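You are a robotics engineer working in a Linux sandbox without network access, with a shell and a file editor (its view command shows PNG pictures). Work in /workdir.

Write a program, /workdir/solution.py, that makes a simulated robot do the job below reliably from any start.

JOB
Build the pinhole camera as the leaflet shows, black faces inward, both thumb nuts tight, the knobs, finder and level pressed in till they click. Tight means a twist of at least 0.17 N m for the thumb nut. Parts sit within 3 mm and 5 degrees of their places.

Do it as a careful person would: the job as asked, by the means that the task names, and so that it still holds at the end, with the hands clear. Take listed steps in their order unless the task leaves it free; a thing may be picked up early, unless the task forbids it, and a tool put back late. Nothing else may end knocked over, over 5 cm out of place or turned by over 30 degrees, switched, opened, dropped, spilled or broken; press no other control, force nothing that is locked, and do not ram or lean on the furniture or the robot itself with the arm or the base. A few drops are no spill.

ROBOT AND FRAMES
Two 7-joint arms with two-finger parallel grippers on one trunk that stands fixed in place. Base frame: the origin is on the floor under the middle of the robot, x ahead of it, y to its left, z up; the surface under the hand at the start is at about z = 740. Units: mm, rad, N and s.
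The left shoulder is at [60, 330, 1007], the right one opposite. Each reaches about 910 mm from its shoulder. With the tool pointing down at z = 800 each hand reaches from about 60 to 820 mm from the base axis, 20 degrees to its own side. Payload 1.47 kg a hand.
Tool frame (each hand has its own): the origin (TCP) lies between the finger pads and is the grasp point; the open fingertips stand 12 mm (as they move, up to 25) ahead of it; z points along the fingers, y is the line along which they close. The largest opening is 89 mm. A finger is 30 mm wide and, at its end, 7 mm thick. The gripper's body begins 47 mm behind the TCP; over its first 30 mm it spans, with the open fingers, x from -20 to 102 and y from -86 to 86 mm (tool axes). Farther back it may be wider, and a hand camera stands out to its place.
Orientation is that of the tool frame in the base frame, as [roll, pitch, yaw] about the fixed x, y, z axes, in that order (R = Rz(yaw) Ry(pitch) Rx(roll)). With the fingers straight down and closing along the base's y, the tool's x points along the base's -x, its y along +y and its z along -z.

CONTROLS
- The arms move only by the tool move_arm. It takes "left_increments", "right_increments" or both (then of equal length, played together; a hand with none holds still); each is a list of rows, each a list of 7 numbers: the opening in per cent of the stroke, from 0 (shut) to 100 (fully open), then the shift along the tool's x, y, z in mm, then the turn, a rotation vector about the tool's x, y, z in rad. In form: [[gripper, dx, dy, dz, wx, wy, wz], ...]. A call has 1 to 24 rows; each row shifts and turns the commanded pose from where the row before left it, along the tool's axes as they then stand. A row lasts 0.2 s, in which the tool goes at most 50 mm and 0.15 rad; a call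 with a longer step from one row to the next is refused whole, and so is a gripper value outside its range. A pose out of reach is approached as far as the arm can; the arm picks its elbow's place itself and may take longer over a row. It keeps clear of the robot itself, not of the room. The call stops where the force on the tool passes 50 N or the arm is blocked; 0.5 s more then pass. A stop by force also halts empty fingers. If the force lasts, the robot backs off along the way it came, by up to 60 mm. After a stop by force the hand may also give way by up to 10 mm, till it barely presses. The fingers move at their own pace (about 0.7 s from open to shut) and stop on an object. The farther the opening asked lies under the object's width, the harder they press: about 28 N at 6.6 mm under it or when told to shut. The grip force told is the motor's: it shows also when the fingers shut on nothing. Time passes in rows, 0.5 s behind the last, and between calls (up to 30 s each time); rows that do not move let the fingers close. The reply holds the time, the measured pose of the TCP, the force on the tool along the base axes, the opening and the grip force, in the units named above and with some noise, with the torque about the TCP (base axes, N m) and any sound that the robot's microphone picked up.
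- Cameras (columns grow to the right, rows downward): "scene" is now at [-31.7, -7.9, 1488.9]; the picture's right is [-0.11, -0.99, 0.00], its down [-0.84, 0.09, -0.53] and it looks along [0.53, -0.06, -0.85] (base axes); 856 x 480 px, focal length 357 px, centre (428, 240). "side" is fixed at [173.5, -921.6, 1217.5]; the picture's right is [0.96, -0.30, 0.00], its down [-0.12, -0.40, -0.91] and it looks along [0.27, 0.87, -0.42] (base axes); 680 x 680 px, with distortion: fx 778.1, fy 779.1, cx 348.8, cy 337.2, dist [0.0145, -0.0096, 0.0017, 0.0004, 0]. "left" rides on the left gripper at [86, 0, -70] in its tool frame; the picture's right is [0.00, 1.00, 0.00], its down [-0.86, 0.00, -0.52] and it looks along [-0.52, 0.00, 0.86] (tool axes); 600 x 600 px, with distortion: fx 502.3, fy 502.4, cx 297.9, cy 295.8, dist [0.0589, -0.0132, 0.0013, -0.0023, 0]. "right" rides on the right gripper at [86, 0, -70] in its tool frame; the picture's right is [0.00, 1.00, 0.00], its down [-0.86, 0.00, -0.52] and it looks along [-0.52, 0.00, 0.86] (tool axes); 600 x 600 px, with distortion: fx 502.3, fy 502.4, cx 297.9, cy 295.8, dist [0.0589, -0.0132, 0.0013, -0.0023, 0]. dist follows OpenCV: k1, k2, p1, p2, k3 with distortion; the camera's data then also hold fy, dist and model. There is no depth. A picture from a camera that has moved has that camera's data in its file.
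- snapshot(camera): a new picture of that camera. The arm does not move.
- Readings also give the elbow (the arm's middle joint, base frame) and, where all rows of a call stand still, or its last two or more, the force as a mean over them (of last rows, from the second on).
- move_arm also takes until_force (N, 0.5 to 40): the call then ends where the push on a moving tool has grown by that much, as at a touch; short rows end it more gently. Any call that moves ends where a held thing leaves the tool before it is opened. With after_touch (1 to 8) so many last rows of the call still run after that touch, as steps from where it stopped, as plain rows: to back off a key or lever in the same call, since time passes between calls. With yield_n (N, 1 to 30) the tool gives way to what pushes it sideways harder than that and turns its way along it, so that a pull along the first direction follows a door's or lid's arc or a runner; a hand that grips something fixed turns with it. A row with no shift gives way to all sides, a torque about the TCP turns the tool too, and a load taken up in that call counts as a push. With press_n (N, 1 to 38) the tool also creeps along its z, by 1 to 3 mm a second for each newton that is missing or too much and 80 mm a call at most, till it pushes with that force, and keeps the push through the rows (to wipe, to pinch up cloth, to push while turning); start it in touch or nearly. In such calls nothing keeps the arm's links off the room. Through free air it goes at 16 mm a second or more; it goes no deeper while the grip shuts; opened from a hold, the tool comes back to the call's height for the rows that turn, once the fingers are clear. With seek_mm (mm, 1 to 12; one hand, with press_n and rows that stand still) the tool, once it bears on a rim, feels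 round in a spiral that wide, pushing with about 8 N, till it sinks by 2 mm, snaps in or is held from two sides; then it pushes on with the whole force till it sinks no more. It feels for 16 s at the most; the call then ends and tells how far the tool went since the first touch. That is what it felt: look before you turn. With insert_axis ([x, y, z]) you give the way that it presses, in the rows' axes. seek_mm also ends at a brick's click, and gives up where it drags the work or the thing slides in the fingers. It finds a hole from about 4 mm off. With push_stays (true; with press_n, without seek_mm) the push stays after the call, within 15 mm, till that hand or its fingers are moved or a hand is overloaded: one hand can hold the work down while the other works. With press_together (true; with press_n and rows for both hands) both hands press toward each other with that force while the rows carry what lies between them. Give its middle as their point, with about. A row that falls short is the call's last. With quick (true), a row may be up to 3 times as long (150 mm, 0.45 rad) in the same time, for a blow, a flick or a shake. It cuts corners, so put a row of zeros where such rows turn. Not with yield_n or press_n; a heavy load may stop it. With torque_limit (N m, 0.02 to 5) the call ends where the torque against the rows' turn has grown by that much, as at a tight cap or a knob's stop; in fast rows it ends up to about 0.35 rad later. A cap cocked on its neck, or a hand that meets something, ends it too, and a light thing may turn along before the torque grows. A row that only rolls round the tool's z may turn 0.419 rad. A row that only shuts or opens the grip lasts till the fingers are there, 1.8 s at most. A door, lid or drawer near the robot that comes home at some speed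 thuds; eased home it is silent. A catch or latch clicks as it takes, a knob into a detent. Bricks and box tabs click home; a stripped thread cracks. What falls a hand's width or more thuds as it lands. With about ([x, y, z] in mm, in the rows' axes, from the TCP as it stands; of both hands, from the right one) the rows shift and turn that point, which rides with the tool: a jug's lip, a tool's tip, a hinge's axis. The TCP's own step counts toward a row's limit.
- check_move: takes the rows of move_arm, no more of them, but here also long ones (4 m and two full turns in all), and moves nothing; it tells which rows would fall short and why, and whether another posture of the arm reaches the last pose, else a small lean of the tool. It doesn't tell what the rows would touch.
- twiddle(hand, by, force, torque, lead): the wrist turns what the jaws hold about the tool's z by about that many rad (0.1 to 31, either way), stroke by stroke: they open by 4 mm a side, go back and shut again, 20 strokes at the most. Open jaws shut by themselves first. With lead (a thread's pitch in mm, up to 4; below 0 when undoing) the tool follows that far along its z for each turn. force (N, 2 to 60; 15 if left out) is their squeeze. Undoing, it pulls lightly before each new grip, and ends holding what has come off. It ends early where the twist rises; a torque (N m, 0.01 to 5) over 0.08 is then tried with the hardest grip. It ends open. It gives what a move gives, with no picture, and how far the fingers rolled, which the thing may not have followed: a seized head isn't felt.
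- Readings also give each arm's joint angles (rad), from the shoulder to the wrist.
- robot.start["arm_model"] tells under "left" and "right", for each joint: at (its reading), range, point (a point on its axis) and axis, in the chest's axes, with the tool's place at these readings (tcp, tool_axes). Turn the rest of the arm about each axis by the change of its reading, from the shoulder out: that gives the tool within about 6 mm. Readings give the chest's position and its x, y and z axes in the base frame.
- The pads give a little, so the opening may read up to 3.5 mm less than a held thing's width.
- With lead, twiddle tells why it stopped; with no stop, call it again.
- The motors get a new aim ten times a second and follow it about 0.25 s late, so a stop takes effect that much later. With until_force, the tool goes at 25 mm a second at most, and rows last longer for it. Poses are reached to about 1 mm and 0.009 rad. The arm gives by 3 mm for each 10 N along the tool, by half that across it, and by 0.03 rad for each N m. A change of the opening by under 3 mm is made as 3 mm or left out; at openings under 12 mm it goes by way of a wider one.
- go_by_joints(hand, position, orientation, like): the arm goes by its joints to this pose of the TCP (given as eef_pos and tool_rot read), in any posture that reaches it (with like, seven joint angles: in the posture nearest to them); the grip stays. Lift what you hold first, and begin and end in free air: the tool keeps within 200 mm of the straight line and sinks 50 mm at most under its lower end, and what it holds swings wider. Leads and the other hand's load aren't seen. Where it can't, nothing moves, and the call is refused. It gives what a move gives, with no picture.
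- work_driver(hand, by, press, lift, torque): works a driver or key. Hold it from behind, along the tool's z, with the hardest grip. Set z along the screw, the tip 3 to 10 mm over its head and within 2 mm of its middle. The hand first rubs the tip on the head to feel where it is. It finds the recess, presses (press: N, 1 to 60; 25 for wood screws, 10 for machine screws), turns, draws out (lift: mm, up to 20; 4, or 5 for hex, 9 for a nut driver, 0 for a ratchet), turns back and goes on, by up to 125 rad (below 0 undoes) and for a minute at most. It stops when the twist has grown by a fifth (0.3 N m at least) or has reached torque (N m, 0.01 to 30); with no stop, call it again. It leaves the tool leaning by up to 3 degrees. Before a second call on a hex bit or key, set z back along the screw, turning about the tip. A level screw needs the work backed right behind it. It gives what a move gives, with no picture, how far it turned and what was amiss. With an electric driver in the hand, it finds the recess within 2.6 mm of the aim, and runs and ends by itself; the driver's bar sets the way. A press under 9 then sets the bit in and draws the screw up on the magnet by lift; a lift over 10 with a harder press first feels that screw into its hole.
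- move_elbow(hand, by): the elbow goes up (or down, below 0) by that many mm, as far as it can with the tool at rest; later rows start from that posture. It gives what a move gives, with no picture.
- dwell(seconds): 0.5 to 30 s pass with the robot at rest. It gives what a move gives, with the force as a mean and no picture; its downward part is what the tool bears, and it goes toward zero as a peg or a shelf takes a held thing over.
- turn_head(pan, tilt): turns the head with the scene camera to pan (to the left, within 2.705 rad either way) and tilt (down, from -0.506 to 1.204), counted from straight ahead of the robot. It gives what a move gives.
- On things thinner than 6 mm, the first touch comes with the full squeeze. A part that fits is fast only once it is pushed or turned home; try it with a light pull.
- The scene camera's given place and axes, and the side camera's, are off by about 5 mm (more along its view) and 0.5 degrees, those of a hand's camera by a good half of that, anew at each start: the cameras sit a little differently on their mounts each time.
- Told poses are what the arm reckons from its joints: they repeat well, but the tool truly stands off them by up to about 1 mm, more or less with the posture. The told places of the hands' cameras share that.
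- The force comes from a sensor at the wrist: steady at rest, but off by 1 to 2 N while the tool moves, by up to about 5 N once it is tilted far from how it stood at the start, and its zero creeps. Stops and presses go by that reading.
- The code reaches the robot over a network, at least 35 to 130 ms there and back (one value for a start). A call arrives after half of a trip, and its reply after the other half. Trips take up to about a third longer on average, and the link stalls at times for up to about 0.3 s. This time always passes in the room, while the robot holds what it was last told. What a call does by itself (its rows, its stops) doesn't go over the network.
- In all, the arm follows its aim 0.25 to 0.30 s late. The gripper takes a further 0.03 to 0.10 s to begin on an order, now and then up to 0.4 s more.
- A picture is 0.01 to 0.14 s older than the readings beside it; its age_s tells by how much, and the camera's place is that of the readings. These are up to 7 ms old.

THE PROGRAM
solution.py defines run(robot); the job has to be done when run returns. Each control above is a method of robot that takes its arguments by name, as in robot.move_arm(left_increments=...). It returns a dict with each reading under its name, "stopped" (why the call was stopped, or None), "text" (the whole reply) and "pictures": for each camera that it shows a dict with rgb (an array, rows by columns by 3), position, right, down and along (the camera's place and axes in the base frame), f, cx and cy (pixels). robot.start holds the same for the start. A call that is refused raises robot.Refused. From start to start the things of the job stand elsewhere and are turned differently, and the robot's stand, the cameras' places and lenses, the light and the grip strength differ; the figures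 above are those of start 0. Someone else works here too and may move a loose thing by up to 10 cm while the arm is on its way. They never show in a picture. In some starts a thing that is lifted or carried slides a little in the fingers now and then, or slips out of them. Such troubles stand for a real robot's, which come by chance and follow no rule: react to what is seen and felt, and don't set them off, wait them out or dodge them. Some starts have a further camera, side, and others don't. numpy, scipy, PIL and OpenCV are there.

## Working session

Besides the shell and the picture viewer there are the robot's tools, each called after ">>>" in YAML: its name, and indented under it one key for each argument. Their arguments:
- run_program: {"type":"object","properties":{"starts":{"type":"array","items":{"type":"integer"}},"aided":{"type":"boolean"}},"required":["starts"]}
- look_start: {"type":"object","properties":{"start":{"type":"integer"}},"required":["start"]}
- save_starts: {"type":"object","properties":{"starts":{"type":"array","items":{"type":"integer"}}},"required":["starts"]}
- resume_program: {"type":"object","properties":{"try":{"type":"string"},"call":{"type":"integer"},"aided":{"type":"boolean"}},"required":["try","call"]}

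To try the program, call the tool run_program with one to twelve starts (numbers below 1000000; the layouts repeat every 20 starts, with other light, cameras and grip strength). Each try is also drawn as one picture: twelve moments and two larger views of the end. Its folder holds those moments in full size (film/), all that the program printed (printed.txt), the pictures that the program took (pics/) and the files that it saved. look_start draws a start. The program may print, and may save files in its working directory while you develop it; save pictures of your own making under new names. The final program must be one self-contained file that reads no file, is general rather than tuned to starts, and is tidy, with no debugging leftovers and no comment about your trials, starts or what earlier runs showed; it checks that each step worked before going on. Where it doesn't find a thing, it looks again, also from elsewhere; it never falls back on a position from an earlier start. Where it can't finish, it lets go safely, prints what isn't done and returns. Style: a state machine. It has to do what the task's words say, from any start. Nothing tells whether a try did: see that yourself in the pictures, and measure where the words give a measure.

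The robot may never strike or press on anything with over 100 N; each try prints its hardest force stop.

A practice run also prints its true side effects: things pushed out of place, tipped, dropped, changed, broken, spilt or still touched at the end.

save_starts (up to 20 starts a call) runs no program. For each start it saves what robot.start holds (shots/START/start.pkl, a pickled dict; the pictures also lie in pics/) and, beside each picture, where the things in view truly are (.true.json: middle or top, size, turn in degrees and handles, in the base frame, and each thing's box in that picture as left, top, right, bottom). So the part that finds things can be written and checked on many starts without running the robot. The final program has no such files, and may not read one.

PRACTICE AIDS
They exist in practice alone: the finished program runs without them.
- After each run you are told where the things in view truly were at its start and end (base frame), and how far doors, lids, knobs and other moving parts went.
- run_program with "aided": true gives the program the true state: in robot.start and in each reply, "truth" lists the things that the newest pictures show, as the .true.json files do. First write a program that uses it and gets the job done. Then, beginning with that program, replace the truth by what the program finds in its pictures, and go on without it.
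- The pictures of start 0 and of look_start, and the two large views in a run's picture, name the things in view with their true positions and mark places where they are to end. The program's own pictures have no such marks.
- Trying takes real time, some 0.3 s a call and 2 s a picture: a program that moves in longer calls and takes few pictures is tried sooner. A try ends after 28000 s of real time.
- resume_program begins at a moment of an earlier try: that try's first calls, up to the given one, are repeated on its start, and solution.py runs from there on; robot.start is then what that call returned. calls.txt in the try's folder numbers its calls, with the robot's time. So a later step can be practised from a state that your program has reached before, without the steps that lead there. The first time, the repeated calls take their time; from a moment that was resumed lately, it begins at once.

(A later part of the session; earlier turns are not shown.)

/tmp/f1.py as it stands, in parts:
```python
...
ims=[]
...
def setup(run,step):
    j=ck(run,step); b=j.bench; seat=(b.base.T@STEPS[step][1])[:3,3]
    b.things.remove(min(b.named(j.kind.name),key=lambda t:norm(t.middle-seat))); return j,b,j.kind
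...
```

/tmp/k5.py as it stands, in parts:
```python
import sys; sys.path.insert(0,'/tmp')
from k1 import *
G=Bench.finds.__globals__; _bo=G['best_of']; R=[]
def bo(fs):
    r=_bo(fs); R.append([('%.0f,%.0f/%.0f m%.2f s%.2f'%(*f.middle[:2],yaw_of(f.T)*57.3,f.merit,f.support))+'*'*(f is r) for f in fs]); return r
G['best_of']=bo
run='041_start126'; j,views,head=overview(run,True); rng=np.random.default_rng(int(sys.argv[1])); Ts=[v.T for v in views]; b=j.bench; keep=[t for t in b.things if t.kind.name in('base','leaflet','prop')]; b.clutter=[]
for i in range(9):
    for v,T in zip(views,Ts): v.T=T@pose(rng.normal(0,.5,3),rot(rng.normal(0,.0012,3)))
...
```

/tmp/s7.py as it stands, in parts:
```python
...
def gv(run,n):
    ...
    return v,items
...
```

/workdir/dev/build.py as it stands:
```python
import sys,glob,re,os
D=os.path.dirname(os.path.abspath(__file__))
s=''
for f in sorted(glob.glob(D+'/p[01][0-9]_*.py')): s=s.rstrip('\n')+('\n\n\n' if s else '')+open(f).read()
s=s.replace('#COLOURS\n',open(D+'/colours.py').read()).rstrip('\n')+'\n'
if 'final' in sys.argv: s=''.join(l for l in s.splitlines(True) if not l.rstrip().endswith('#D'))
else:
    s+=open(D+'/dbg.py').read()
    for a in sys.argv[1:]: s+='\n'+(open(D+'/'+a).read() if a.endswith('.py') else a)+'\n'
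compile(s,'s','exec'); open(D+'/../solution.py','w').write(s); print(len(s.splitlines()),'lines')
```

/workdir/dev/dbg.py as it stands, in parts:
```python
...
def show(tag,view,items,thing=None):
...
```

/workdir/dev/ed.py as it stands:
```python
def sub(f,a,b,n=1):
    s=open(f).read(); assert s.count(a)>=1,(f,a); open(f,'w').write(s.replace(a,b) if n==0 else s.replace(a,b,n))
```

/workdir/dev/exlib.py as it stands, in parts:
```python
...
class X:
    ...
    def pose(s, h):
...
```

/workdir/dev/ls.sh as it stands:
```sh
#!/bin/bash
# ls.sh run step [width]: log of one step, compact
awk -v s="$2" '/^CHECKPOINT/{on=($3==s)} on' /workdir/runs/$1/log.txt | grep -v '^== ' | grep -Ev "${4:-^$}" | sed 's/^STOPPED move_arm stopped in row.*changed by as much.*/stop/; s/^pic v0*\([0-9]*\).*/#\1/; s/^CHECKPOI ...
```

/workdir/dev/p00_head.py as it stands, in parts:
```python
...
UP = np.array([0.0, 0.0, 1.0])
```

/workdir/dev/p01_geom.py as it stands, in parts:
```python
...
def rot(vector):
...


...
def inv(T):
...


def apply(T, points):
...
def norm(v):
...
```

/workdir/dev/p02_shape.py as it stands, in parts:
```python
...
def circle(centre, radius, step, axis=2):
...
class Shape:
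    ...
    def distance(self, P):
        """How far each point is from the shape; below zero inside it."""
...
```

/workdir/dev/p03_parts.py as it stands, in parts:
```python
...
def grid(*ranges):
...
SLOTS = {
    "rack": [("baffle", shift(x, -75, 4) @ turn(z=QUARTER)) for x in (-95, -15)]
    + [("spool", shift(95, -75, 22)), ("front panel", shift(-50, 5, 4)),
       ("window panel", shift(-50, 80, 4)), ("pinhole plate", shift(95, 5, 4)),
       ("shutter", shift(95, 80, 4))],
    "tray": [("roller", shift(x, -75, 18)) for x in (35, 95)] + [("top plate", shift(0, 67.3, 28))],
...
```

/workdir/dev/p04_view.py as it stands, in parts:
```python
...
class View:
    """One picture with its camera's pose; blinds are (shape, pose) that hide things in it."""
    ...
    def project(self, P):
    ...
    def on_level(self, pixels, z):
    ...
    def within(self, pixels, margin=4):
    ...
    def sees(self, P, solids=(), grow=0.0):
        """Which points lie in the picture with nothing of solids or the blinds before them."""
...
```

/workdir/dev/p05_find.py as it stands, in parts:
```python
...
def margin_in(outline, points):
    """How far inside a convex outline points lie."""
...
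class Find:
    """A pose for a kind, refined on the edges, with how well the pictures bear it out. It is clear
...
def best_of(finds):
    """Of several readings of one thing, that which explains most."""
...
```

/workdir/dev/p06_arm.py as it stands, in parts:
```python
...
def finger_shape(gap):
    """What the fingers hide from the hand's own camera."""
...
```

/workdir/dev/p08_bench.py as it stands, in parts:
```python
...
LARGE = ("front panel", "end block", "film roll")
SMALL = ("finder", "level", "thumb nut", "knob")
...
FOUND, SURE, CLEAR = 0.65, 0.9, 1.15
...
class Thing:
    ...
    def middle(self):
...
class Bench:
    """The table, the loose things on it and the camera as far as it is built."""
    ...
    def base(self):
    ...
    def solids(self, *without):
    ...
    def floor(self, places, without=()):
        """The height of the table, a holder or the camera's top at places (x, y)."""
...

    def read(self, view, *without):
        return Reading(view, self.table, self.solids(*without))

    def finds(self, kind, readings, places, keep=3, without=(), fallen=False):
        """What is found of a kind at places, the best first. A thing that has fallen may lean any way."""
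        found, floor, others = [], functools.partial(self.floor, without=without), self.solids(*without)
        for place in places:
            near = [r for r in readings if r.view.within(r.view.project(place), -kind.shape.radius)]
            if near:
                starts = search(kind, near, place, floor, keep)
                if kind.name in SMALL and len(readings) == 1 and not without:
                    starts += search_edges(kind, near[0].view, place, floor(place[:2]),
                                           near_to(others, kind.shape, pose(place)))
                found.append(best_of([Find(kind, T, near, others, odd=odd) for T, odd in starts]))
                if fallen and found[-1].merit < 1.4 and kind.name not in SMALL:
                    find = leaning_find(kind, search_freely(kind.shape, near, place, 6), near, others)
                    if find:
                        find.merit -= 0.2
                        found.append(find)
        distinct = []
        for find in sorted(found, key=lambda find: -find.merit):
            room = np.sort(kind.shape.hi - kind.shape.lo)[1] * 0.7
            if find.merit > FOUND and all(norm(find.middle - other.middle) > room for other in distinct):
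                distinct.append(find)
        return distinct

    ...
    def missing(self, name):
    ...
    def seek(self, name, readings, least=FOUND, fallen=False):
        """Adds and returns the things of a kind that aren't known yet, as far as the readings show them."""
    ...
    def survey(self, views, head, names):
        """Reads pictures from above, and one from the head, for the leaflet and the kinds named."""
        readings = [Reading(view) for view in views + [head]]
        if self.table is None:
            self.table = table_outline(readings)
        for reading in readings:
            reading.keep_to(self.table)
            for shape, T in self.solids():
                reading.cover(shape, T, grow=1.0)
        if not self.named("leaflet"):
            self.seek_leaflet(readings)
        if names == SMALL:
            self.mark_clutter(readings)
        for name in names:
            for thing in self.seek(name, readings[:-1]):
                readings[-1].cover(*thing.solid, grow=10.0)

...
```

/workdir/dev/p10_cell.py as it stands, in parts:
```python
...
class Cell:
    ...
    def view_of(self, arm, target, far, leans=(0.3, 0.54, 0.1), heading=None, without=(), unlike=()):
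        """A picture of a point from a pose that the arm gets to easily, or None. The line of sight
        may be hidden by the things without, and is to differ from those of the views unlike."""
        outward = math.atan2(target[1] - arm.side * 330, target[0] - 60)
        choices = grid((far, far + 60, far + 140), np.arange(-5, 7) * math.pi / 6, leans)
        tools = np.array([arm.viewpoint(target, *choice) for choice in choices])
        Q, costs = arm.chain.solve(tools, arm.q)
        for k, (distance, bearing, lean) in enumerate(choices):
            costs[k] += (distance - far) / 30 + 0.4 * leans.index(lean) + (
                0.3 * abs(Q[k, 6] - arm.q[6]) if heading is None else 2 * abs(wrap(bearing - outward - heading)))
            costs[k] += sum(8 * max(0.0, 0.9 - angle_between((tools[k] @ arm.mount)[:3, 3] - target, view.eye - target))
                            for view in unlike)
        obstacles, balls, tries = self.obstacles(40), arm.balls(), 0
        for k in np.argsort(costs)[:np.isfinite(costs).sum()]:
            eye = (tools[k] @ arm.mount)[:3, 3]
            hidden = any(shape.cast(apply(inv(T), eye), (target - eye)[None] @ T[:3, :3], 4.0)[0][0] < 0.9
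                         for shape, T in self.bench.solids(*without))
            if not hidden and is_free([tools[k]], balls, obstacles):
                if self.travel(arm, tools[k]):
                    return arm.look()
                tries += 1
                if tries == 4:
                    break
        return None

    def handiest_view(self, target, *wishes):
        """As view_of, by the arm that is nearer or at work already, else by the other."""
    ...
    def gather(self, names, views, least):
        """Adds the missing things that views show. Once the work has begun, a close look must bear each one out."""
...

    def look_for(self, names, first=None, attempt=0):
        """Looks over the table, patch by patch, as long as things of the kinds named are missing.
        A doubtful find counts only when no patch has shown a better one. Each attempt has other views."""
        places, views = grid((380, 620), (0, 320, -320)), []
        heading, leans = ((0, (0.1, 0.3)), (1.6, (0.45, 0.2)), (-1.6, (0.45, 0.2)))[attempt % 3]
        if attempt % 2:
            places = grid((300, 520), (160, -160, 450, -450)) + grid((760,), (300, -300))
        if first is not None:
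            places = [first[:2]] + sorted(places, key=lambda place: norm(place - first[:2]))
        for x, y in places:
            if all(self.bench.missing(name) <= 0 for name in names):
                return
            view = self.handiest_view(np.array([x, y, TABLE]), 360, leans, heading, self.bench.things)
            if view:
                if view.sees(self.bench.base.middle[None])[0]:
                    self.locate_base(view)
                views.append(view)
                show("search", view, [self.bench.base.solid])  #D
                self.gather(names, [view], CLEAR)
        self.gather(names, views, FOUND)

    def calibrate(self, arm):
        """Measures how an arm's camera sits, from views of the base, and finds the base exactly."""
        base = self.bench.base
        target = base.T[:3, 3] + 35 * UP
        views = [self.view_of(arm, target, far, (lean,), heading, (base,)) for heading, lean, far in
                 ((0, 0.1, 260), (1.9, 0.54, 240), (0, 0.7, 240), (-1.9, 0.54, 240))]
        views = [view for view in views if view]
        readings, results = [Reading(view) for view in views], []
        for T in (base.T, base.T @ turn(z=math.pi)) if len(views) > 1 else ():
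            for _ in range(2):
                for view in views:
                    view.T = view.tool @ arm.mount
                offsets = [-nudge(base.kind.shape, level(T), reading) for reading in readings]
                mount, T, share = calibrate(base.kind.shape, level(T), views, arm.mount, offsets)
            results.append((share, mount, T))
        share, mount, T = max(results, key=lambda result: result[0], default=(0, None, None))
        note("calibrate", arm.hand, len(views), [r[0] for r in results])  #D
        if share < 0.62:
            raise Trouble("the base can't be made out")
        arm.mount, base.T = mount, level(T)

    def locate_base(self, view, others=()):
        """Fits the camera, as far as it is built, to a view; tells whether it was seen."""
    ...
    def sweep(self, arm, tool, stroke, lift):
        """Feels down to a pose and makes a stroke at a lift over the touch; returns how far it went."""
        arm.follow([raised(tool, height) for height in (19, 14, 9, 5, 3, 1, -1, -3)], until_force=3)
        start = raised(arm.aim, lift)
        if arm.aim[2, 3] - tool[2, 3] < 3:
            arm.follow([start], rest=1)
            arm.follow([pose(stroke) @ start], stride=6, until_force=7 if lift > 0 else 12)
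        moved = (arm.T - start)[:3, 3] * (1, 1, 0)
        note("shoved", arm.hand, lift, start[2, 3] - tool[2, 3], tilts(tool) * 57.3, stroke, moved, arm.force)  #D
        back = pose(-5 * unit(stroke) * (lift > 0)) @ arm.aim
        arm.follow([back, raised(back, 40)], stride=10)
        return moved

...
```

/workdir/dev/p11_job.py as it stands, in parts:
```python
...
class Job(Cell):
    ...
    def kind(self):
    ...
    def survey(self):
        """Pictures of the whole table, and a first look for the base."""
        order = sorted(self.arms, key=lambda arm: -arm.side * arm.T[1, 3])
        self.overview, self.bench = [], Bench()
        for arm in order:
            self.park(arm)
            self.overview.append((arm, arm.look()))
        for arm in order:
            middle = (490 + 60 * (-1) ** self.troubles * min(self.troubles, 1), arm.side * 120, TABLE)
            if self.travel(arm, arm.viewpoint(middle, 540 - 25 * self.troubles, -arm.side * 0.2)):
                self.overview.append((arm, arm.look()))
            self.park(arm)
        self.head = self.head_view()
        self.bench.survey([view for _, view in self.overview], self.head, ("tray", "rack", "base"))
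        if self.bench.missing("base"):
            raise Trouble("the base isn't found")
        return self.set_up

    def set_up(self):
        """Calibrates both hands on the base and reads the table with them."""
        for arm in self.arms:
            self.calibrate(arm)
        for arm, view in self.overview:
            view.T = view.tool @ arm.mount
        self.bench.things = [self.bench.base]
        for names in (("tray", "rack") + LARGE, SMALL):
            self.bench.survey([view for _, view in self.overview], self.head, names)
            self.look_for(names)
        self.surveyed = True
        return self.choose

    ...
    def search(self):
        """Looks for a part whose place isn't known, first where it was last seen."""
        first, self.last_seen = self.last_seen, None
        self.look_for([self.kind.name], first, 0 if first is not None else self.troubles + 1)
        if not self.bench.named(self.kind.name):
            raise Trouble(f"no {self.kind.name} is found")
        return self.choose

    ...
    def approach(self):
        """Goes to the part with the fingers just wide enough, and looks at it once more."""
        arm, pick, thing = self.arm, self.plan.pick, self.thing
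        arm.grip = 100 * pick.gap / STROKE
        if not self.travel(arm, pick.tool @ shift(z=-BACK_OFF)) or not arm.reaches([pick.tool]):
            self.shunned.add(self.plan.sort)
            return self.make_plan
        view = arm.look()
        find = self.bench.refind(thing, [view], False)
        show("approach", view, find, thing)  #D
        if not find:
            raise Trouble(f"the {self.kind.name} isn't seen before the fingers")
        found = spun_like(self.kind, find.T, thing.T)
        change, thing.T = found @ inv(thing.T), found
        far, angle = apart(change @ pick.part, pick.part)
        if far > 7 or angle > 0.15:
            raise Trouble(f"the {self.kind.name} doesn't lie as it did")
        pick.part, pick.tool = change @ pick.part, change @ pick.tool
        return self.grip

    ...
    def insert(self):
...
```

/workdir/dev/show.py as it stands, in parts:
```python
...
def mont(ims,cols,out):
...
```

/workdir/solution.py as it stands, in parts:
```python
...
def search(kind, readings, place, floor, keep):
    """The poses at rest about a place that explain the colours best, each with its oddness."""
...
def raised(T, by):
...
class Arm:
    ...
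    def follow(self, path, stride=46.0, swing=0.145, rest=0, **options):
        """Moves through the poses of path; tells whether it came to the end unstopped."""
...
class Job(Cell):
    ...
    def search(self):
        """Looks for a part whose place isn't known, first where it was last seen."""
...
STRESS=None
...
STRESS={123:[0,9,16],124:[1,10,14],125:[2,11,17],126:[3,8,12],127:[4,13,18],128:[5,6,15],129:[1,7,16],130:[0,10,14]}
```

```bash
cd /workdir/dev; export OMP_NUM_THREADS=1; mkdir -p old12; cp p*.py dbg.py old12/; python - <<'E'
from ed import sub
sub('p08_bench.py','''                found.append(best_of([Find(kind, T, near, others, odd=odd) for T, odd in starts]))
''','''                tries = [Find(kind, T, near, others, odd=odd) for T, odd in starts]
                if kind.shape.radius > 90 and best_of(tries).support < 0.55:
                    tries += [Find(kind, pose(find.middle, rot(yaw * UP)) @ pose(-find.middle) @ find.T, near, others,
                                   odd=find.odd) for find, yaw in grid(tries[:3], (-0.05, 0.05))]
                found.append(best_of(tries))
''')
sub('p08_bench.py','''self.seek(name, readings[:-1]):''','''self.seek(name, readings[:-1], SURE if name in SLOTS else FOUND):''')
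sub('p11_job.py','''self.head, ("tray", "rack", "base"))''','''self.head, ("rack", "tray", "base"))''')
sub('p11_job.py','''(("tray", "rack") + LARGE, SMALL)''','''(("rack", "tray") + LARGE, SMALL)''')
sub('p11_job.py','''        first, self.last_seen = self.last_seen, None
''','''        first, self.last_seen, self.plan = self.last_seen, None, None
''')
sub('p08_bench.py','''    def read(self, view, *without):''','''    def spots(self):
        """Points just over the table, the holders and the camera, where a small part could lie."""
        places = np.array(grid(range(200, 821, 25), range(-650, 651, 25)), float)
        points = np.column_stack([places, self.floor(places) + 8])
        free = [shape.distance(apply(inv(T), points)) > 4.5 for shape, T in self.solids()]
        return points[np.all(free, 0) & (margin_in(self.table, places) > 5)]

    def read(self, view, *without):''')
s=open('p10_cell.py').read()
a=s.index('    def look_for(self'); b=s.index('    def calibrate(self')
s=s[:a]+'''    def look_for(self, names, first=None, attempt=0):
        """Looks over the table, from the place first outward, as long as things of the kinds named are
        missing: each view is of what the others have shown least. A doubtful find counts only when no
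        view has shown a better one. Each attempt looks from other sides."""
        bench, views = self.bench, []
        heading, leans = ((0, (0.1, 0.3)), (1.6, (0.3, 0.5)), (-1.6, (0.3, 0.5)))[attempt % 3]
        spots = bench.spots()
        apart_from = np.linalg.norm(spots[:, None, :2] - spots[:, :2], axis=2)
        centre, spread = ((450, 0), 400) if first is None else (first[:2], 110)
        unseen = 1 / (1 + (np.linalg.norm(spots[:, :2] - centre, axis=1) / spread) ** 3)
        for _ in range(11):
            if all(bench.missing(name) <= 0 for name in names):
                return
            for arm in self.arms:
                arm.grip = 100.0
            k = (((apart_from < 120) @ unseen) * unseen ** 0.5).argmax()
            view = self.handiest_view(spots[k], 360, leans, heading)
            unseen[apart_from[k] < (30 if view else 100)] *= 0.05
            if view:
                if view.sees(bench.base.middle[None])[0]:
                    self.locate_base(view)
                views.append(view)
                unseen[np.all([view.sees(spots + (x, y, 0), bench.solids()) for x, y in grid((-3, 3), (-3, 3))], 0)
                       & view.within(view.project(spots), 25)] *= 0.02
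                show("search", view, [bench.base.solid])  #D
                self.gather(names, [view], CLEAR)
        self.gather(names, views, FOUND)

'''+s[b:]
open('p10_cell.py','w').write(s)
sub('p10_cell.py','''        outward = math.atan2(target[1] - arm.side * 330, target[0] - 60)
''','''        outward, arm.grip = math.atan2(target[1] - arm.side * 330, target[0] - 60), max(arm.grip, 60.0)
''')
E
grep -n "view_of(\|handiest_view(" p*.py; sed -n 66,80p p04_view.py; python build.py; cat > /tmp/k6.py <<'E'
import sys; sys.path.insert(0,'/tmp')
from f1 import *
run,step=sys.argv[1],int(sys.argv[2]); j,b,kind=setup(run,step); v0=gv(run,100)[0]; G=Bench.finds.__globals__; G['show']=lambda *a:None
V=[]
def travel(arm,goal):
    arm.T=arm.aim=goal; arm.parked=False; [setattr(a,'parked',True) for a in j.arms if a is not arm]; return True
j.travel=travel; j.locate_base=lambda v:True; j.gather=lambda *a:None
for arm in j.arms:
    def look(arm=arm):
        v=View.__new__(View); v.__dict__.update(v0.__dict__); v.T,v.tool=arm.T@arm.mount,arm.T; v.blinds=[(finger_shape(89),v.tool)]; V.append((arm.hand,v)); return v
    arm.look=look
for first,att in ((np.array([323.6,34.4,870]),0),(None,1),(None,2)):
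    V.clear(); t=time.time(); j.look_for([kind.name],first,att); sp=b.spots(); seen=np.zeros(len(sp),bool); out=[]
    for h,v in V:
        seen|=v.sees(sp,b.solids()); out.append('%s%s %d%%'%(h[0],v.on_level(np.array([300,300.]),740)[:2].round().astype(int),100*seen.mean()))
    print(att,'%.0fs'%(time.time()-t),len(sp),' '.join(out))
    im=np.zeros((700,1400,3),np.uint8)
    for p,s in zip(sp,seen): cv2.circle(im,(int(700-p[1]),int(850-p[0])),8,(0,200,0) if s else (255,0,0),-1)
    ims.append(cv2.resize(im,(700,350)))
mont(ims,2,'/workdir/v/a.png')
E
python /tmp/k6.py 041_start125 17 -q & python /tmp/k5.py 2 -q | cut -c1-60; wait
```

```text
p10_cell.py:89:    def view_of(self, arm, target, far, leans=(0.3, 0.54, 0.1), heading=None, without=(), unlike=()):
p10_cell.py:114:    def handiest_view(self, target, *wishes):
p10_cell.py:117:        return next(filter(None, (self.view_of(arm, target, *wishes) for arm in arms)), None)
p10_cell.py:123:            view = self.handiest_view(thing.middle, 190 + thing.kind.shape.radius, leans, None, (thing,), views)
p10_cell.py:164:            view = self.handiest_view(spots[k], 360, leans, heading)
p10_cell.py:180:        views = [self.view_of(arm, target, far, (lean,), heading, (base,)) for heading, lean, far in
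p10_cell.py:228:        view = self.handiest_view(holder.middle, 420, (0.1, 0.3), 0, bench.things)
p11_job.py:503:                view = self.view_of(self.arm, top, 190, (0.6, 0.4), None, (bench.base,), [view]) or view
    def sees(self, P, solids=(), grow=0.0):
        """Which points lie in the picture with nothing of solids or the blinds before them."""
        seen = self.within(self.project(P))
        rays = P - self.eye
        reach = 1 - 0.5 / np.linalg.norm(rays, axis=1)
        for group, margin in ((solids, grow), (self.blinds, 0.0)):
            for shape, T in group:
                eye = (self.eye - T[:3, 3]) @ T[:3, :3]
                seen &= shape.cast(eye, rays @ T[:3, :3], margin - 0.03)[0] > reach
        return seen

    def outline(self, shape, T, others=()):
        """The visible edge samples of a shape at pose T: points and tangents in its frame."""
        P, D = shape.edges(apply(inv(T), self.eye))
        W = apply(T, P)
3132 lines
0 0s 1022 l[322  28] 17% l[412 130] 33% r[ 372 -178] 43% r[621 -54] 48% l[469 298] 57% l[695   1] 59% l[320 445] 67% r[ 571 -327] 78% r[697  47] 78%
1 0s 1022 r[583  47] 15% r[331 -77] 31% l[348 219] 42% r[ 602 -261] 57% r[ 327 -356] 64% l[577 344] 77% l[705  -6] 77% l[734  22] 77% l[705  44] 77% l[733 197] 78%
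2 0s 1022 l[577  56] 16% r[ 321 -121] 32% l[377 231] 46% r[ 598 -239] 61% r[706   5] 61% l[734  22] 62% r[ 323 -369] 67% l[706  55] 67% l[698 356] 77% l[731 181] 77%
0 [ 452.82 -285.98] [['453,-286/-89 m1.32 s0.60*', '453,-285
1 [ 453.77 -285.8 ] [['454,-286/-89 m1.38 s0.66*', '454,-285
2 [ 453.5  -285.61] [['453,-286/-89 m1.30 s0.59*', '454,-285
3 [ 452.79 -286.25] [['453,-286/-89 m1.41 s0.69*', '453,-286
4 [ 454.45 -286.2 ] [['454,-286/-89 m1.44 s0.72*', '455,-286
5 [ 453.46 -285.36] [['453,-286/-89 m1.41 s0.69*', '454,-286
6 [ 453.03 -284.9 ] [['453,-285/-89 m1.32 s0.60*', '450,-283
7 [ 452.83 -285.43] [['453,-285/-89 m1.39 s0.67*', '445,-285
8 [ 453.62 -286.62] [['454,-286/-89 m1.40 s0.67*', '454,-286
```

View /workdir/v/a.png

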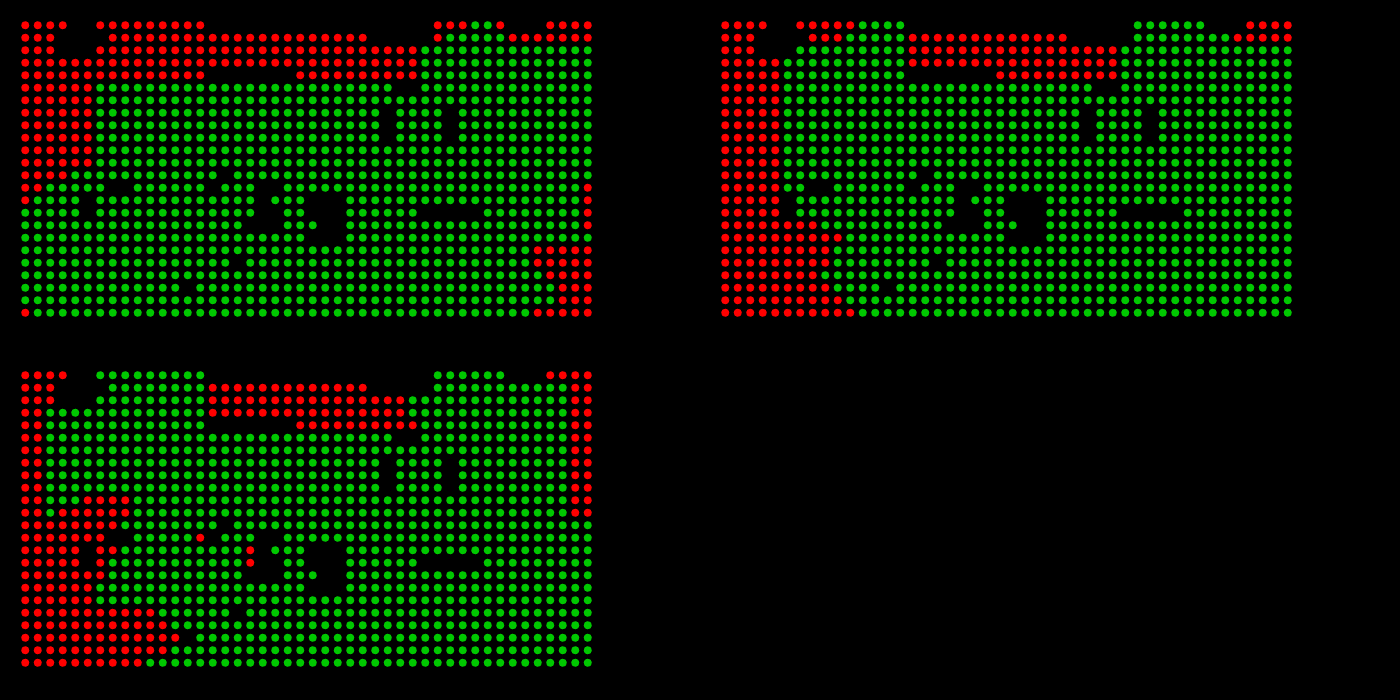

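```bash
cd /workdir/dev; export OMP_NUM_THREADS=1; python - <<'E'
from ed import sub
sub('p08_bench.py','''points)) > 4.5 for''','''points)) > 5.5 for''')
E
python build.py; python /tmp/k6.py 041_start125 17 -q & python /tmp/k5.py 1 -q | cut -c1-40; wait; X='^(load|loose|base|lead|host|clash|pic v..._(sight|verify)|stop|STOPPED move_arm.*changed)'; ./ls.sh 041_start123 16 100 "$X" | cut -c1-3000; echo; ./ls.sh 041_start124 10 100 "$X" | cut -c1-2500; echo; ./ls.sh 041_start124 14 100 "$X" | cut -c1-2500; grep -n -B3 -A1 "50 N\|passed\|force on" ../runs/041_start124/log.txt | cut -c1-160 | head -20
```

```text
3132 lines
0 0s 956 l[322  28] 18% l[412 130] 35% r[ 322 -203] 45% r[571 -54] 50% l[469 298] 61% r[ 571 -327] 73% l[320 445] 82% l[696 348] 87% r[ 321 -402] 90% l[572 572] 96% l[271 298] 96%
1 0s 956 l[573  44] 18% l[323  69] 31% r[ 452 -261] 49% l[452 312] 66% r[ 702 -281] 75% l[702 319] 81% r[ 277 -331] 84% l[329 546] 92% l[604 546] 98% l[419  -2] 99% l[277 294] 99%
2 0s 956 l[577  56] 17% r[ 321 -121] 34% l[377 231] 49% r[ 598 -239] 64% r[ 323 -369] 70% l[698 406] 83% l[317 460] 93% l[456 202] 93% r[ 698 -419] 96% l[496 579] 98% l[467 310] 98%
0 [ 453.17 -285.61] [['453,-285/-89 m1.4
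1 [ 454.57 -286.68] [['455,-287/-89 m1.3
2 [ 453.56 -285.77] [['453,-286/-89 m1.3
3 [ 453.61 -285.27] [['453,-285/-89 m1.3
4 [ 453.13 -285.01] [['453,-285/-89 m1.4
5 [ 452.96 -284.83] [['455,-286/-86 m0.9
6 [ 453.41 -285.9 ] [['453,-286/-89 m1.4
7 [ 452.49 -285.15] [['452,-285/-89 m1.4
8 [ 454.33 -285.46] [['454,-285/-89 m1.3
CK step 16 level call 905|leaning 0.69 0.62 (18.50 0.40)|inspect level moved [-0.4 1.4 -0.0] 1.04 zz 1.00 merit 1.47 0.78 0.69 -0.62|#142|plan level STAGE right 10.49 tip [9.1 0.0 2.4] tilts 14.98 22.82 gap 29 early 5.00|approach level moved [-0.6 -0.5 -0.0] 6.51 zz 1.00 merit 1.47 0.73 0.74 -0.66|#143|gap 18.80 19 [0.9 -0.2 1.0]|DEVDROP level [431.6 -138.2 863.2]|SOUND heard thud|TROUBLE carry dropped on purpose |#144|seek level [431.3 -144.9 748.5] 0.79 1.29 0.68 0.66|leaning 0.67 0.74 (0.66 0.07)|inspect level moved [-0.3 -0.3 -0.0] 1.18 zz 0.79 merit 1.40 0.73 0.67 -0.60|#145|leaning 0.65 0.68 (0.19 0.18)|inspect level moved [-0.3 -0.1 -0.0] 1.45 zz 0.79 merit 1.39 0.75 0.65 -0.58|#146|leaning 0.73 0.75 (0.88 0.06)|inspect level moved [0.5 -0.1 -0.0] 0.13 zz 0.79 merit 1.45 0.71 0.73 -0.45|#147|plan level STAGE left 14.30 tip [2.0 0.0 5.5] tilts 11.46 7.82 gap 25 early 0.00|approach level moved [-2.8 0.1 -0.0] 15.35 zz 0.79 merit 1.73 0.95 0.78 -1.04|#148|TROUBLE approach the level doesn't lie as it did |leaning 0.68 0.73 (0.92 0.03)|inspect level moved [2.2 0.1 -0.0] 15.06 zz 0.79 merit 1.41 0.73 0.68 -0.59|#149|leaning 0.68 0.76 (0.04 0.23)|inspect level moved [2.2 0.2 -0.0] 14.15 zz 0.79 merit 1.52 0.84 0.68 -0.66|#150|plan level STAGE left 12.27 tip [2.4 0.0 0.9] tilts 11.52 7.82 gap 25 early 0.00|approach level moved [-2.6 -0.3 -0.0] 15.18 zz 0.79 merit 1.74 0.95 0.80 -1.05|#151|TROUBLE approach the level doesn't lie as it did |leaning 0.68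 0.74 (0.96 0.02)|inspect level moved [2.5 -0.1 -0.0] 16.34 zz 0.79 merit 1.42 0.74 0.68 -0.58|#152|plan level STAGE left 12.49 tip [0.7 0.0 0.9] tilts 11.58 7.82 gap 25 early 0.00|approach level moved [-2.4 0.2 -0.0] 15.34 zz 0.79 merit 1.72 0.95 0.77 -1.11|#153|TROUBLE approach the level doesn't lie as it did |leaning 0.70 0.76 (1.24 0.08)|inspect level moved [2.4 -0.0 -0.0] 15.00 zz 0.79 merit 1.42 0.71 0.70 -0.57|#154|plan level STAGE left 12.51 tip [0.7 0.0 0.9] tilts 11.63 7.82 gap 25 early 0.00|approach level moved [-1.0 -0.4 -0.0] 0.07 zz 0.79 merit 1.59 0.95 0.64 -0.91|#155|gap 18.80 19 [1.3 0.9 3.2]|#156|#157|SLID|lowered -0.96 [-0.3 0.7] [0.9 0.2 0.9]|inspect level moved [-0.3 1.4 -0.0] 2.69 zz 0.79 merit 1.48 0.69 0.79 -1.14|#159|plan level  right 5.17 tip [-4.0 0.0 1.0] tilts 37.85 0.00 gap 35 early 1.00|approach level moved [0.2 0.9 -0.0] 1.37 zz 0.79 merit 1.33 0.61 0.72 -0.92|#160|gap 18.80 19 [1.5 -1.5 -0.8]|aligned [0.5 0.0] [0.0 0.2 -0.1]|lowered 1.48 [0.2 0.3] [1.3 -1.1 2.5]|touch 1.17|SOUND heard snap|pressed -0.13 [-7.0 -9.3 26.6]|verify [-0.6 1.5 -1.9] [-0.3 -0.0 -0.0] 0.70 13.35|

CK step 10 pinhole plate call 409|plan pinhole plate  left 4.51 tip [0.0 0.0 56.7] tilts 0.00 0.00 gap 18.50 early 16.00|approach pinhole plate moved [-0.4 0.3 0.0] 0.25 zz 1.00 merit 1.14 0.79 0.58 -0.01|#65|gap 2.70 2.50 [-0.2 -0.2 -0.5]|DEVDROP pinhole plate [521.3 -25.7 921.7]|SOUND heard thud|TROUBLE carry dropped on purpose |#66|seek pinhole plate [555.1 -18.3 741.2] -0.00 1.91 0.96 0.95|leaning 0.73 0.74 (24.92 0.24)|cut corners -0.51|inspect pinhole plate moved [-0.5 0.4 -0.0] 179.73 zz 0.00 merit 1.60 0.87 0.73 -0.76|#67|leaning 0.75 0.70 (67.32 2.95)|cut corners 0.43|inspect pinhole plate moved [-0.0 0.0 -0.0] 0.03 zz 0.00 merit 1.63 0.88 0.75 -0.75|#68|leaning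 0.65 0.70 (0.28 3.11)|cut corners 1.08|inspect pinhole plate moved [0.2 -0.3 0.1] 0.34 zz 0.00 merit 1.55 0.90 0.65 -0.78|#69|shoved right 1 9.19 31.52 [96.6 25.9 0.0] [0.0 0.0 -0.0] [-0.4 0.1 -0.1]|cut corners 0.33|inspect pinhole plate moved [-0.8 1.1 -0.0] 0.08 zz 0.00 merit 1.82 0.96 0.86 -0.75|#70|leaning 0.64 0.65 (1.11 0.03)|cut corners 0.81|inspect pinhole plate moved [0.1 1.2 0.0] 0.21 zz -0.00 merit 1.56 0.92 0.64 -0.80|#71|shoved right -1.50 -0.50 0.00 [9.1 33.8 0.0] [9.4 32.8 0.0] [-0.8 -1.4 4.4]|cut corners 0.56|inspect pinhole plate moved [-0.2 1.5 -0.0] 0.10 zz -0.00 merit 1.62 0.86 0.76 -0.89|#72|plan pinhole plate STAGE left 20.89 tip [0.0 0.0 12.0] tilts 0.09 40.72 gap 36 early 0.00|approach pinhole plate moved [0.6 -0.7 -0.0] 0.15 zz 0.00 merit 1.76 0.96 0.80 -0.93|#73|gap 0.00 30 [0.1 0.4 2.1]|TROUBLE grip the grip missed |cut corners 0.53|inspect pinhole plate moved [2.2 -17.7 -0.0] 0.10 zz -0.00 merit 1.80 0.96 0.84 -0.85|#74|TROUBLE make_plan no way to take the pinhole plate |cut corners 0.88|inspect pinhole plate moved [0.3 -0.0 -0.0] 0.17 zz 0.00 merit 1.78 0.96 0.83 -0.88|#75|shoved right 1 0.49 31.52 [9.1 33.8 0.0] [8.7 33.4 0.0] [-0.7 -0.2 2.3]|leaning 0.75 0.78 (1.04 0.05)|cut corners 0.60|inspect pinhole plate moved [-2.1 -5.3 -0.0] 2.15 zz 0.00 merit 1.64 0.89 0.75 -0.88|#76|plan pinhole plate STAGE left 19.88 tip [0.0 0.0 12.0] tilts 0.08 40.72 gap 46 early 0.00|approach pinhole plate moved [0.6 -1.1 -0.0] 0.40 zz 0.00 merit 1.76 0.97 0.79 -0.93|#77|gap 30.00 30 [-0.3 -0.1 -0.3]|#78|gap 2.70 2.50 [-0.1 1.0 0.7]|aligned [-0.4 -0.1] [0.2 0.2 -0.1]|lowered 16.21 [-0.2 -0.4] [0.2 -0.2 0.2]|verify [0.1 -0.3 1.1] [0.0 0.1 -0.2] 0.84 9.83|

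CK step 14 knob call 668|held down right 34.38 [0.1 -0.1 1.7] [3.2 -2.8 8.5]|STOPPED twiddle the twist at the wrist rose to the torque asked for|TEXT {'right_still pressing with': 10, 'fingers rolled': 0.367, 'strokes': 2}|CK step 14 knob call 683|held down left 34.38 [1.7 -1.2 1.2] [-5.5 3.5 8.9]|STOPPED twiddle the twist at the wrist rose to the torque asked for|TEXT {'left_still pressing with': 10, 'fingers rolled': 0.716, 'strokes': 2}|CK step 14 knob call 699|leaning 0.63 0.65 (1.70 0.02)|inspect knob moved [1.8 5.1 6.1] 149.46 zz -1.00 merit 1.48 0.85 0.63 -0.86|#102|leaning 0.62 0.66 (0.46 0.17)|inspect knob moved [2.1 4.9 6.2] 148.74 zz -1.00 merit 1.47 0.85 0.62 -0.86|#103|plan knob STAGE left 17.74 tip [-1.0 0.0 -5.3] tilts 30.04 60.00 gap 20 early 0.00|approach knob moved [0.3 0.0 -0.0] 2.59 zz -1.00 merit 1.49 0.83 0.66 -0.73|#104|gap 4.60 4 [-0.1 -1.0 -0.5]|DEVDROP knob [330.1 -75.8 878.2]|SOUND heard thud|TROUBLE carry dropped on purpose |#105|seek knob [295.9 -124.9 755.4] -1.00 1.55 0.91 0.65|leaning 0.67 0.69 (6.15 0.20)|inspect knob moved [0.3 -0.6 -0.0] 1.56 zz -1.00 merit 1.57 0.90 0.67 -0.81|#106|leaning 0.65 0.67 (0.32 0.06)|inspect knob moved [0.5 -0.6 0.1] 6.41 zz -1.00 merit 1.53 0.88 0.65 -0.84|#107|leaning 0.67 0.67 (1.17 0.03)|inspect knob moved [-0.1 0.4 -0.1] 1.76 zz -1.00 merit 1.55 0.89 0.67 -0.73|#108|leaning 0.57 0.67 (0.69 0.02)|inspect knob moved [-0.5 0.2 0.1] 6.10 zz -1.00 merit 1.42 0.85 0.57 -0.83|#109|plan knob STAGE left 17.38 tip [-1.0 0.0 -5.3] tilts 30.02 60.00 gap 20 early 0.00|approach knob moved [0.8 -0.4 -0.0] 1.77 zz -1.00 merit 1.48 0.81 0.67 -0.90|#110|gap 4.60 4 [-0.3 -1.2 -0.5]|lowered -1.12 [0.0 1.1] [0.7 -0.1 -0.5]|leaning 0.60 0.64 (4.39 0.07)|inspect knob moved [1.7 -1.0 0.0] 0.85 zz -0.00 merit 1.44 0.84 0.60 -0.53|#112|leaning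 0.64 0.64 (0.29 0.01)|inspect knob moved [1.8 -1.2 -0.0] 0.44 zz -0.00 merit 1.49 0.85 0.64 -0.69|#113|plan knob  left 8.65 tip [3.6 0.0 9.8] tilts 30.04 60.00 gap 40.40 early 4.00|approach knob moved [0.4 -0.1 0.0] 0.06 zz 0.00 merit 1.48 0.86 0.62 -0.89|#114|gap 23.60 24.40 [-0.5 -1.3 -0.1]|#115|aligned [0.3 -0.2] [0.2 0.2 0.2]|lowered 4.28 [0.2 0.1] [-1.0 -1.2 0.0]|touch 1.27|SOUND heard snap|pressed -0.23 [-10.6 6.1 28.4]|verify [0.3 0.5 1.3] [-0.1 0.2 0.0] 0.75 15.95|
122-pic v015_sight
123-aligned [-0.2 -0.2] [0.1 0.3 0.1]
124-== insert call 139 t 190 real 236
125:STOPPED move_arm stopped in row 11 (left hand): the force on the tool changed by as much as was asked; the commanded pose now lies on the row's line, as far
126-lowered 0.31 [-0.2 -0.6] [-0.1 0.2 0.1]
--
184-pic v025_sight
185-aligned [-0.4 0.1] [0.2 0.1 0.0]
186-== insert call 188 t 251 real 307
187:STOPPED move_arm stopped in row 10 (left hand): the force on the tool changed by as much as was asked; the commanded pose now lies on the row's line, as far
188-lowered 0.22 [-0.2 0.0] [0.2 -0.1 0.1]
--
325-lead 12.01 needs 22.58
326-pic v048_sight
327-== set_down call 313 t 430 real 520
328:STOPPED move_arm stopped in row 6 (left hand): the force on the tool changed by as much as was asked; the commanded pose now lies on the row's line, as far 
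329-lowered 0.59 [0.6 -1.6] [0.2 -0.4 0.0]
--
349-lead 0.30 needs 27.71
350-pic v052_sight
```

```bash
cd /workdir/dev; export OMP_NUM_THREADS=1; python - <<'E'
from ed import sub
sub('p11_job.py','''        if far > 7 or angle > 0.15:''','''        if far > 7 or angle > (0.3 if self.kind.name in SMALL and self.troubles else 0.15):''')
E
grep -n "STOPPED move_arm" ../runs/041_start124/log.txt | grep -v "changed by as much" | cut -c1-200; n=$(grep -n "STOPPED move_arm" ../runs/041_start124/log.txt | grep -v "changed by as much" | grep -i "force" | head -1 | cut -d: -f1); sed -n "$((n-14)),$((n+8))p" ../runs/041_start124/log.txt | cut -c1-150; echo ----; n=$(grep -n "isn't made out" ../runs/041_start124/log.txt | head -1 | cut -d: -f1); sed -n "$((n-22)),$((n+3))p" ../runs/041_start124/log.txt | cut -c1-130; echo ----;  n=$(grep -n "isn't tight" ../runs/041_start123/log.txt | head -1 | cut -d: -f1); sed -n "$((n-30)),$((n+22))p" ../runs/041_start123/log.txt | grep -v "^==\|^pic\|^load\|^loose\|^lead"| cut -c1-150
```

```text
966:STOPPED move_arm stopped in row 17 (left hand): the force on the tool passed its limit at 50 N (the readings are from after the stop); the commanded pose is now the measured one
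== verify call 1006 t 1814 real 2627
base [0.7 -0.2 0.4] -0.25 0.61 183.27
verify [0.2 0.8 -1.2] [-0.1 -0.0 0.0] 0.75 14.23
pic v141_verify
== choose call 1007 t 1814 real 2629
CHECKPOINT step 17 finder call 1007
== inspect call 1007 t 1814 real 2629
leaning 0.69 0.67 (1.00 0.09)
told apart (-4.21 1.83) 0.16 284.01
inspect finder moved [2.1 2.6 -7.0] 171.26 zz -0.00 merit 1.65 0.96 0.69 -0.92
pic v142_inspect
== make_plan call 1012 t 1822 real 2637
== shove call 1012 t 1822 real 2656
STOPPED move_arm stopped in row 8 (left hand): the force on the tool changed by as much as was asked; the commanded pose now lies on the row's line, a
STOPPED move_arm stopped in row 17 (left hand): the force on the tool passed its limit at 50 N (the readings are from after the stop); the commanded p
shoved left -1.50 -1.42 0.00 [-100.0 0.0 0.0] [-95.1 2.1 0.0] [-0.6 0.4 2.7]
== inspect call 1021 t 1856 real 2683
leaning 0.67 0.68 (1.94 0.01)
inspect finder moved [25.0 -2.1 0.0] 3.12 zz -0.00 merit 1.61 0.95 0.67 -1.06
pic v143_inspect
leaning 0.58 0.64 (0.58 0.01)
told apart (1.18 -9.06) -0.15 -690.19
inspect finder moved [25.3 -2.1 0.2] 3.50 zz 0.00 merit 1.46 0.88 0.58 -0.75
----
pic v119_inspect
leaning 0.54 0.55 (0.27 0.01)
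inspect knob moved [-0.9 0.6 -0.0] 1.78 zz -0.00 merit 1.44 0.91 0.54 -0.60
pic v120_inspect
== make_plan call 817 t 1520 real 2300
plan knob  right 10.72 tip [3.6 0.0 9.8] tilts 30.10 60.00 gap 40.40 early 4.00
== approach call 818 t 1520 real 2307
approach knob moved [0.1 -0.6 0.0] 2.93 zz -0.00 merit 1.57 0.92 0.65 -0.92
pic v121_approach
== grip call 823 t 1535 real 2316
gap 23.90 24.40 [-0.3 0.0 0.3]
== carry call 828 t 1543 real 2321
load [-0.5 0.1 -0.0] [0.0 -0.1] 0.55 9.40
loose [-0.5 -0.2 0.6] [-2.0 -4.2] 0.83 19.74
lead 10.18 needs 4.75
base [-0.1 1.5 0.2] -0.06 0.78 8.83
base [-0.4 1.6 0.1] 0.23 0.74 7.72
base [0.0 0.9 0.3] 0.63 0.58 6.58
base [0.0 0.7 0.2] 0.58 0.57 6.31
base [-0.0 0.4 -0.2] -0.14 0.33 0.64
base moved? [-0.1 2.3 0.1] (0.81 11.32)
base [0.3 -0.4 -0.3] 0.40 0.57 6.71
TROUBLE carry the camera isn't made out 
== recover call 854 t 1576 real 2366
STOPPED move_arm stopped in row 11 (right hand): the force on the tool changed by as much as was asked; the commanded pose now lie
lowered 1.03 [1.1 -1.3] [0.1 -0.4 0.5]
----
base [1.3 0.5 -0.6] 0.31 0.54 78.26
base moved? [1.4 0.5 -0.7] (0.55 80.65)
aligned [-0.5 0.5] [-0.2 0.2 -0.1]
STOPPED move_arm stopped in row 7 (right hand): the force on the tool changed by as much as was asked; the commanded pose now lies on the row's line, 
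lowered 5.70 [-0.4 0.5] [1.1 0.3 1.5]
on 4.60 [0.4 -2.8 1.8] 2.55
pull 4.80 [-1.2 -1.7 -1.6]
TEXT {'fingers rolled': 15.882, 'strokes': 6}
TEXT {'fingers rolled': 15.708, 'strokes': 6}
STOPPED twiddle the twist at the wrist rose to the torque asked for
TEXT {'fingers rolled': 1.1, 'strokes': 3}
base [-1.0 -1.2 0.1] 0.03 0.79 132.27
verify [-0.1 0.6 0.5] [0.0 0.0 0.0] 0.77 21.50
CHECKPOINT step 14 knob call 702
STOPPED move_arm stopped in row 7 (right hand): the force on the tool changed by as much as was asked; the commanded pose now lies on the row's line, 
held down right 34.38 [1.2 1.3 1.5] [-2.0 -3.2 9.0]
base [-0.9 -0.2 -1.3] -0.25 0.64 115.60
TEXT {'right_still pressing with': 10, 'fingers rolled': 7.994, 'strokes': 4}
TROUBLE tighten the thumb nut isn't tight yet 
CHECKPOINT step 14 knob call 720
STOPPED move_arm stopped in row 7 (right hand): the force on the tool changed by as much as was asked; the commanded pose now lies on the row's line, 
held down right 34.38 [1.8 1.7 1.6] [-1.4 -3.8 8.8]
base [0.7 0.0 -0.2] 0.34 0.63 52.02
STOPPED twiddle the twist at the wrist rose to the torque asked for
TEXT {'right_still pressing with': 10, 'fingers rolled': 2.95, 'strokes': 3}
CHECKPOINT step 14 knob call 736
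STOPPED move_arm stopped in row 7 (left hand): the force on the tool changed by as much as was asked; the commanded pose now lies on the row's line, a
held down left 34.38 [-0.2 -0.5 0.6] [2.3 2.8 10.3]
base [0.6 1.9 0.1] 0.20 0.69 132.10
STOPPED twiddle the twist at the wrist rose to the torque asked for
TEXT {'left_still pressing with': 10, 'fingers rolled': 0.017, 'strokes': 2}
CHECKPOINT step 14 knob call 751
leaning 0.63 0.63 (5.14 0.06)
inspect knob moved [0.4 6.3 6.1] 134.88 zz -1.00 merit 1.50 0.87 0.63 -0.88
```

```bash
cd /workdir/dev; export OMP_NUM_THREADS=1; python - <<'E'
from ed import sub
sub('p10_cell.py','''        arm.follow([raised(tool, height) for height in (19, 14, 9, 5, 3, 1, -1, -3)], until_force=3)
        start = raised(arm.aim, lift)
        if arm.aim[2, 3] - tool[2, 3] < 3:
            arm.follow([start], rest=1)
            arm.follow([pose(stroke) @ start], stride=6, until_force=7 if lift > 0 else 12)
''','''        idle = arm.force
        arm.follow([raised(tool, height) for height in (19, 14, 9, 5, 3, 1, -1, -3)], until_force=3)
        start = raised(arm.aim, lift)
        for share in np.linspace(0, 1, 1 + math.ceil(norm(stroke) / 12)) if arm.aim[2, 3] - tool[2, 3] < 3 else ():
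            arm.follow([pose(share * stroke) @ start], stride=6, until_force=7 if lift > 0 else 12)
            if arm.stopped and share or norm(arm.force - idle) > (10 if lift > 0 else 18):
                break
''')
E
python build.py final; cat > /tmp/lint.py <<'E'
import ast,re,collections
s=open('/workdir/solution.py').read(); t=ast.parse(s)
names=collections.Counter(re.findall(r'[A-Za-z_]\w*',s))
defs=[n.name for n in ast.walk(t) if isinstance(n,(ast.FunctionDef,ast.ClassDef))]
defs+=[x.id for n in t.body if isinstance(n,ast.Assign) for tt in n.targets for x in ast.walk(tt) if isinstance(x,ast.Name)]
defs+=[(a.asname or a.name) for n in t.body if isinstance(n,(ast.Import,ast.ImportFrom)) for a in n.names]
print('unused',[d for d in defs if names[d]<2])
import builtins
for f in ast.walk(t):
    if isinstance(f,ast.FunctionDef):
        st={x.id for x in ast.walk(f) if isinstance(x,ast.Name) and isinstance(x.ctx,ast.Store)}; ld={x.id for x in ast.walk(f) if isinstance(x,ast.Name) and isinstance(x.ctx,ast.Load)}
        if st-ld-{'_'}: print(f.name,st-ld-{'_'})
known=set(defs)|set(dir(builtins))|{x.id for x in ast.walk(t) if isinstance(x,ast.Name) and isinstance(x.ctx,ast.Store)}|{a.arg for a in ast.walk(t) if isinstance(a,ast.arg)}|{'trouble'}
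print('unknown',{x.id for x in ast.walk(t) if isinstance(x,ast.Name)}-known)
attrs={x.attr for x in ast.walk(t) if isinstance(x,ast.Attribute) and isinstance(x.ctx,ast.Store)}-{x.attr for x in ast.walk(t) if isinstance(x,ast.Attribute) and isinstance(x.ctx,ast.Load)}
print('attrs never read',attrs)
print('long',[i+1 for i,l in enumerate(s.split('\n')) if len(l)>120]); print([l for l in s.split('\n') if re.search(r'note\(|show\(|#D|open\(|pickle|STRESS|print\(',l)])
E
python /tmp/lint.py; sed -n 1,30p ../solution.py; grep -n "#" ../solution.py | cut -c1-140
```

```text
3005 lines
unused []
locate_host {'share'}
fit_load {'share'}
verify {'count'}
unknown set()
attrs never read set()
long []
['    def is_open(self, point):', '                finds = [find for find in finds if find.evidence > 0 and self.is_open(find.middle)]', '                print(f"{state.__name__}: {trouble}")', '        print("Not done: " + ", ".join(left) if left else "The camera is built.")']
"""Builds the pinhole camera kit with two arms.

Parts are found by fitting their solid models to the edges in the hand cameras' pictures. Each
part is measured again in the fingers, set on its place under force control and checked. A
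state machine walks through the leaflet's steps. Units: mm, rad, N; poses are 4 x 4 matrices.
"""
import contextlib
import functools
import itertools
import math

import cv2
import numpy as np
from scipy.spatial import cKDTree
from scipy.spatial.transform import Rotation

cv2.setNumThreads(1)

TABLE = 740.0
HANDS = ("left", "right")
UP = np.array([0.0, 0.0, 1.0])


# ---------------------------------------------------------------- geometry

def rot(vector):
    return cv2.Rodrigues(np.asarray(vector, float))[0]


def rotvec(matrix):
24:# ---------------------------------------------------------------- geometry
89:# ---------------------------------------------------------------- solid models
311:# ---------------------------------------------------------------- the kit
312:# A part's frame is that of the finished camera: x to the right as seen from the front, y to the
313:# back, z up from the part's seat.
515:# Where the kit's holders keep their parts, in the holder's frame.
524:# The leaflet's steps in their order: each part with its seat in the base's frame.
537:# ---------------------------------------------------------------- pictures and edge fitting
764:# ---------------------------------------------------------------- finding things by colour
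766:# Each paint as blobs in hues(): its share, then the three middles and the three spreads.
1160:# ---------------------------------------------------------------- arms
1409:# ---------------------------------------------------------------- free space
1477:# ---------------------------------------------------------------- what is on the table
1780:# ---------------------------------------------------------------- planning a pick and a place
2103:# ---------------------------------------------------------------- moving and looking
2448:# ---------------------------------------------------------------- the job as a state machine
2499:    # Finding out how things stand
2572:    # Taking a part
2699:    # Setting it in place
2841:    # Fastening and checking it
2958:    # When something has gone wrong, and at the end
```

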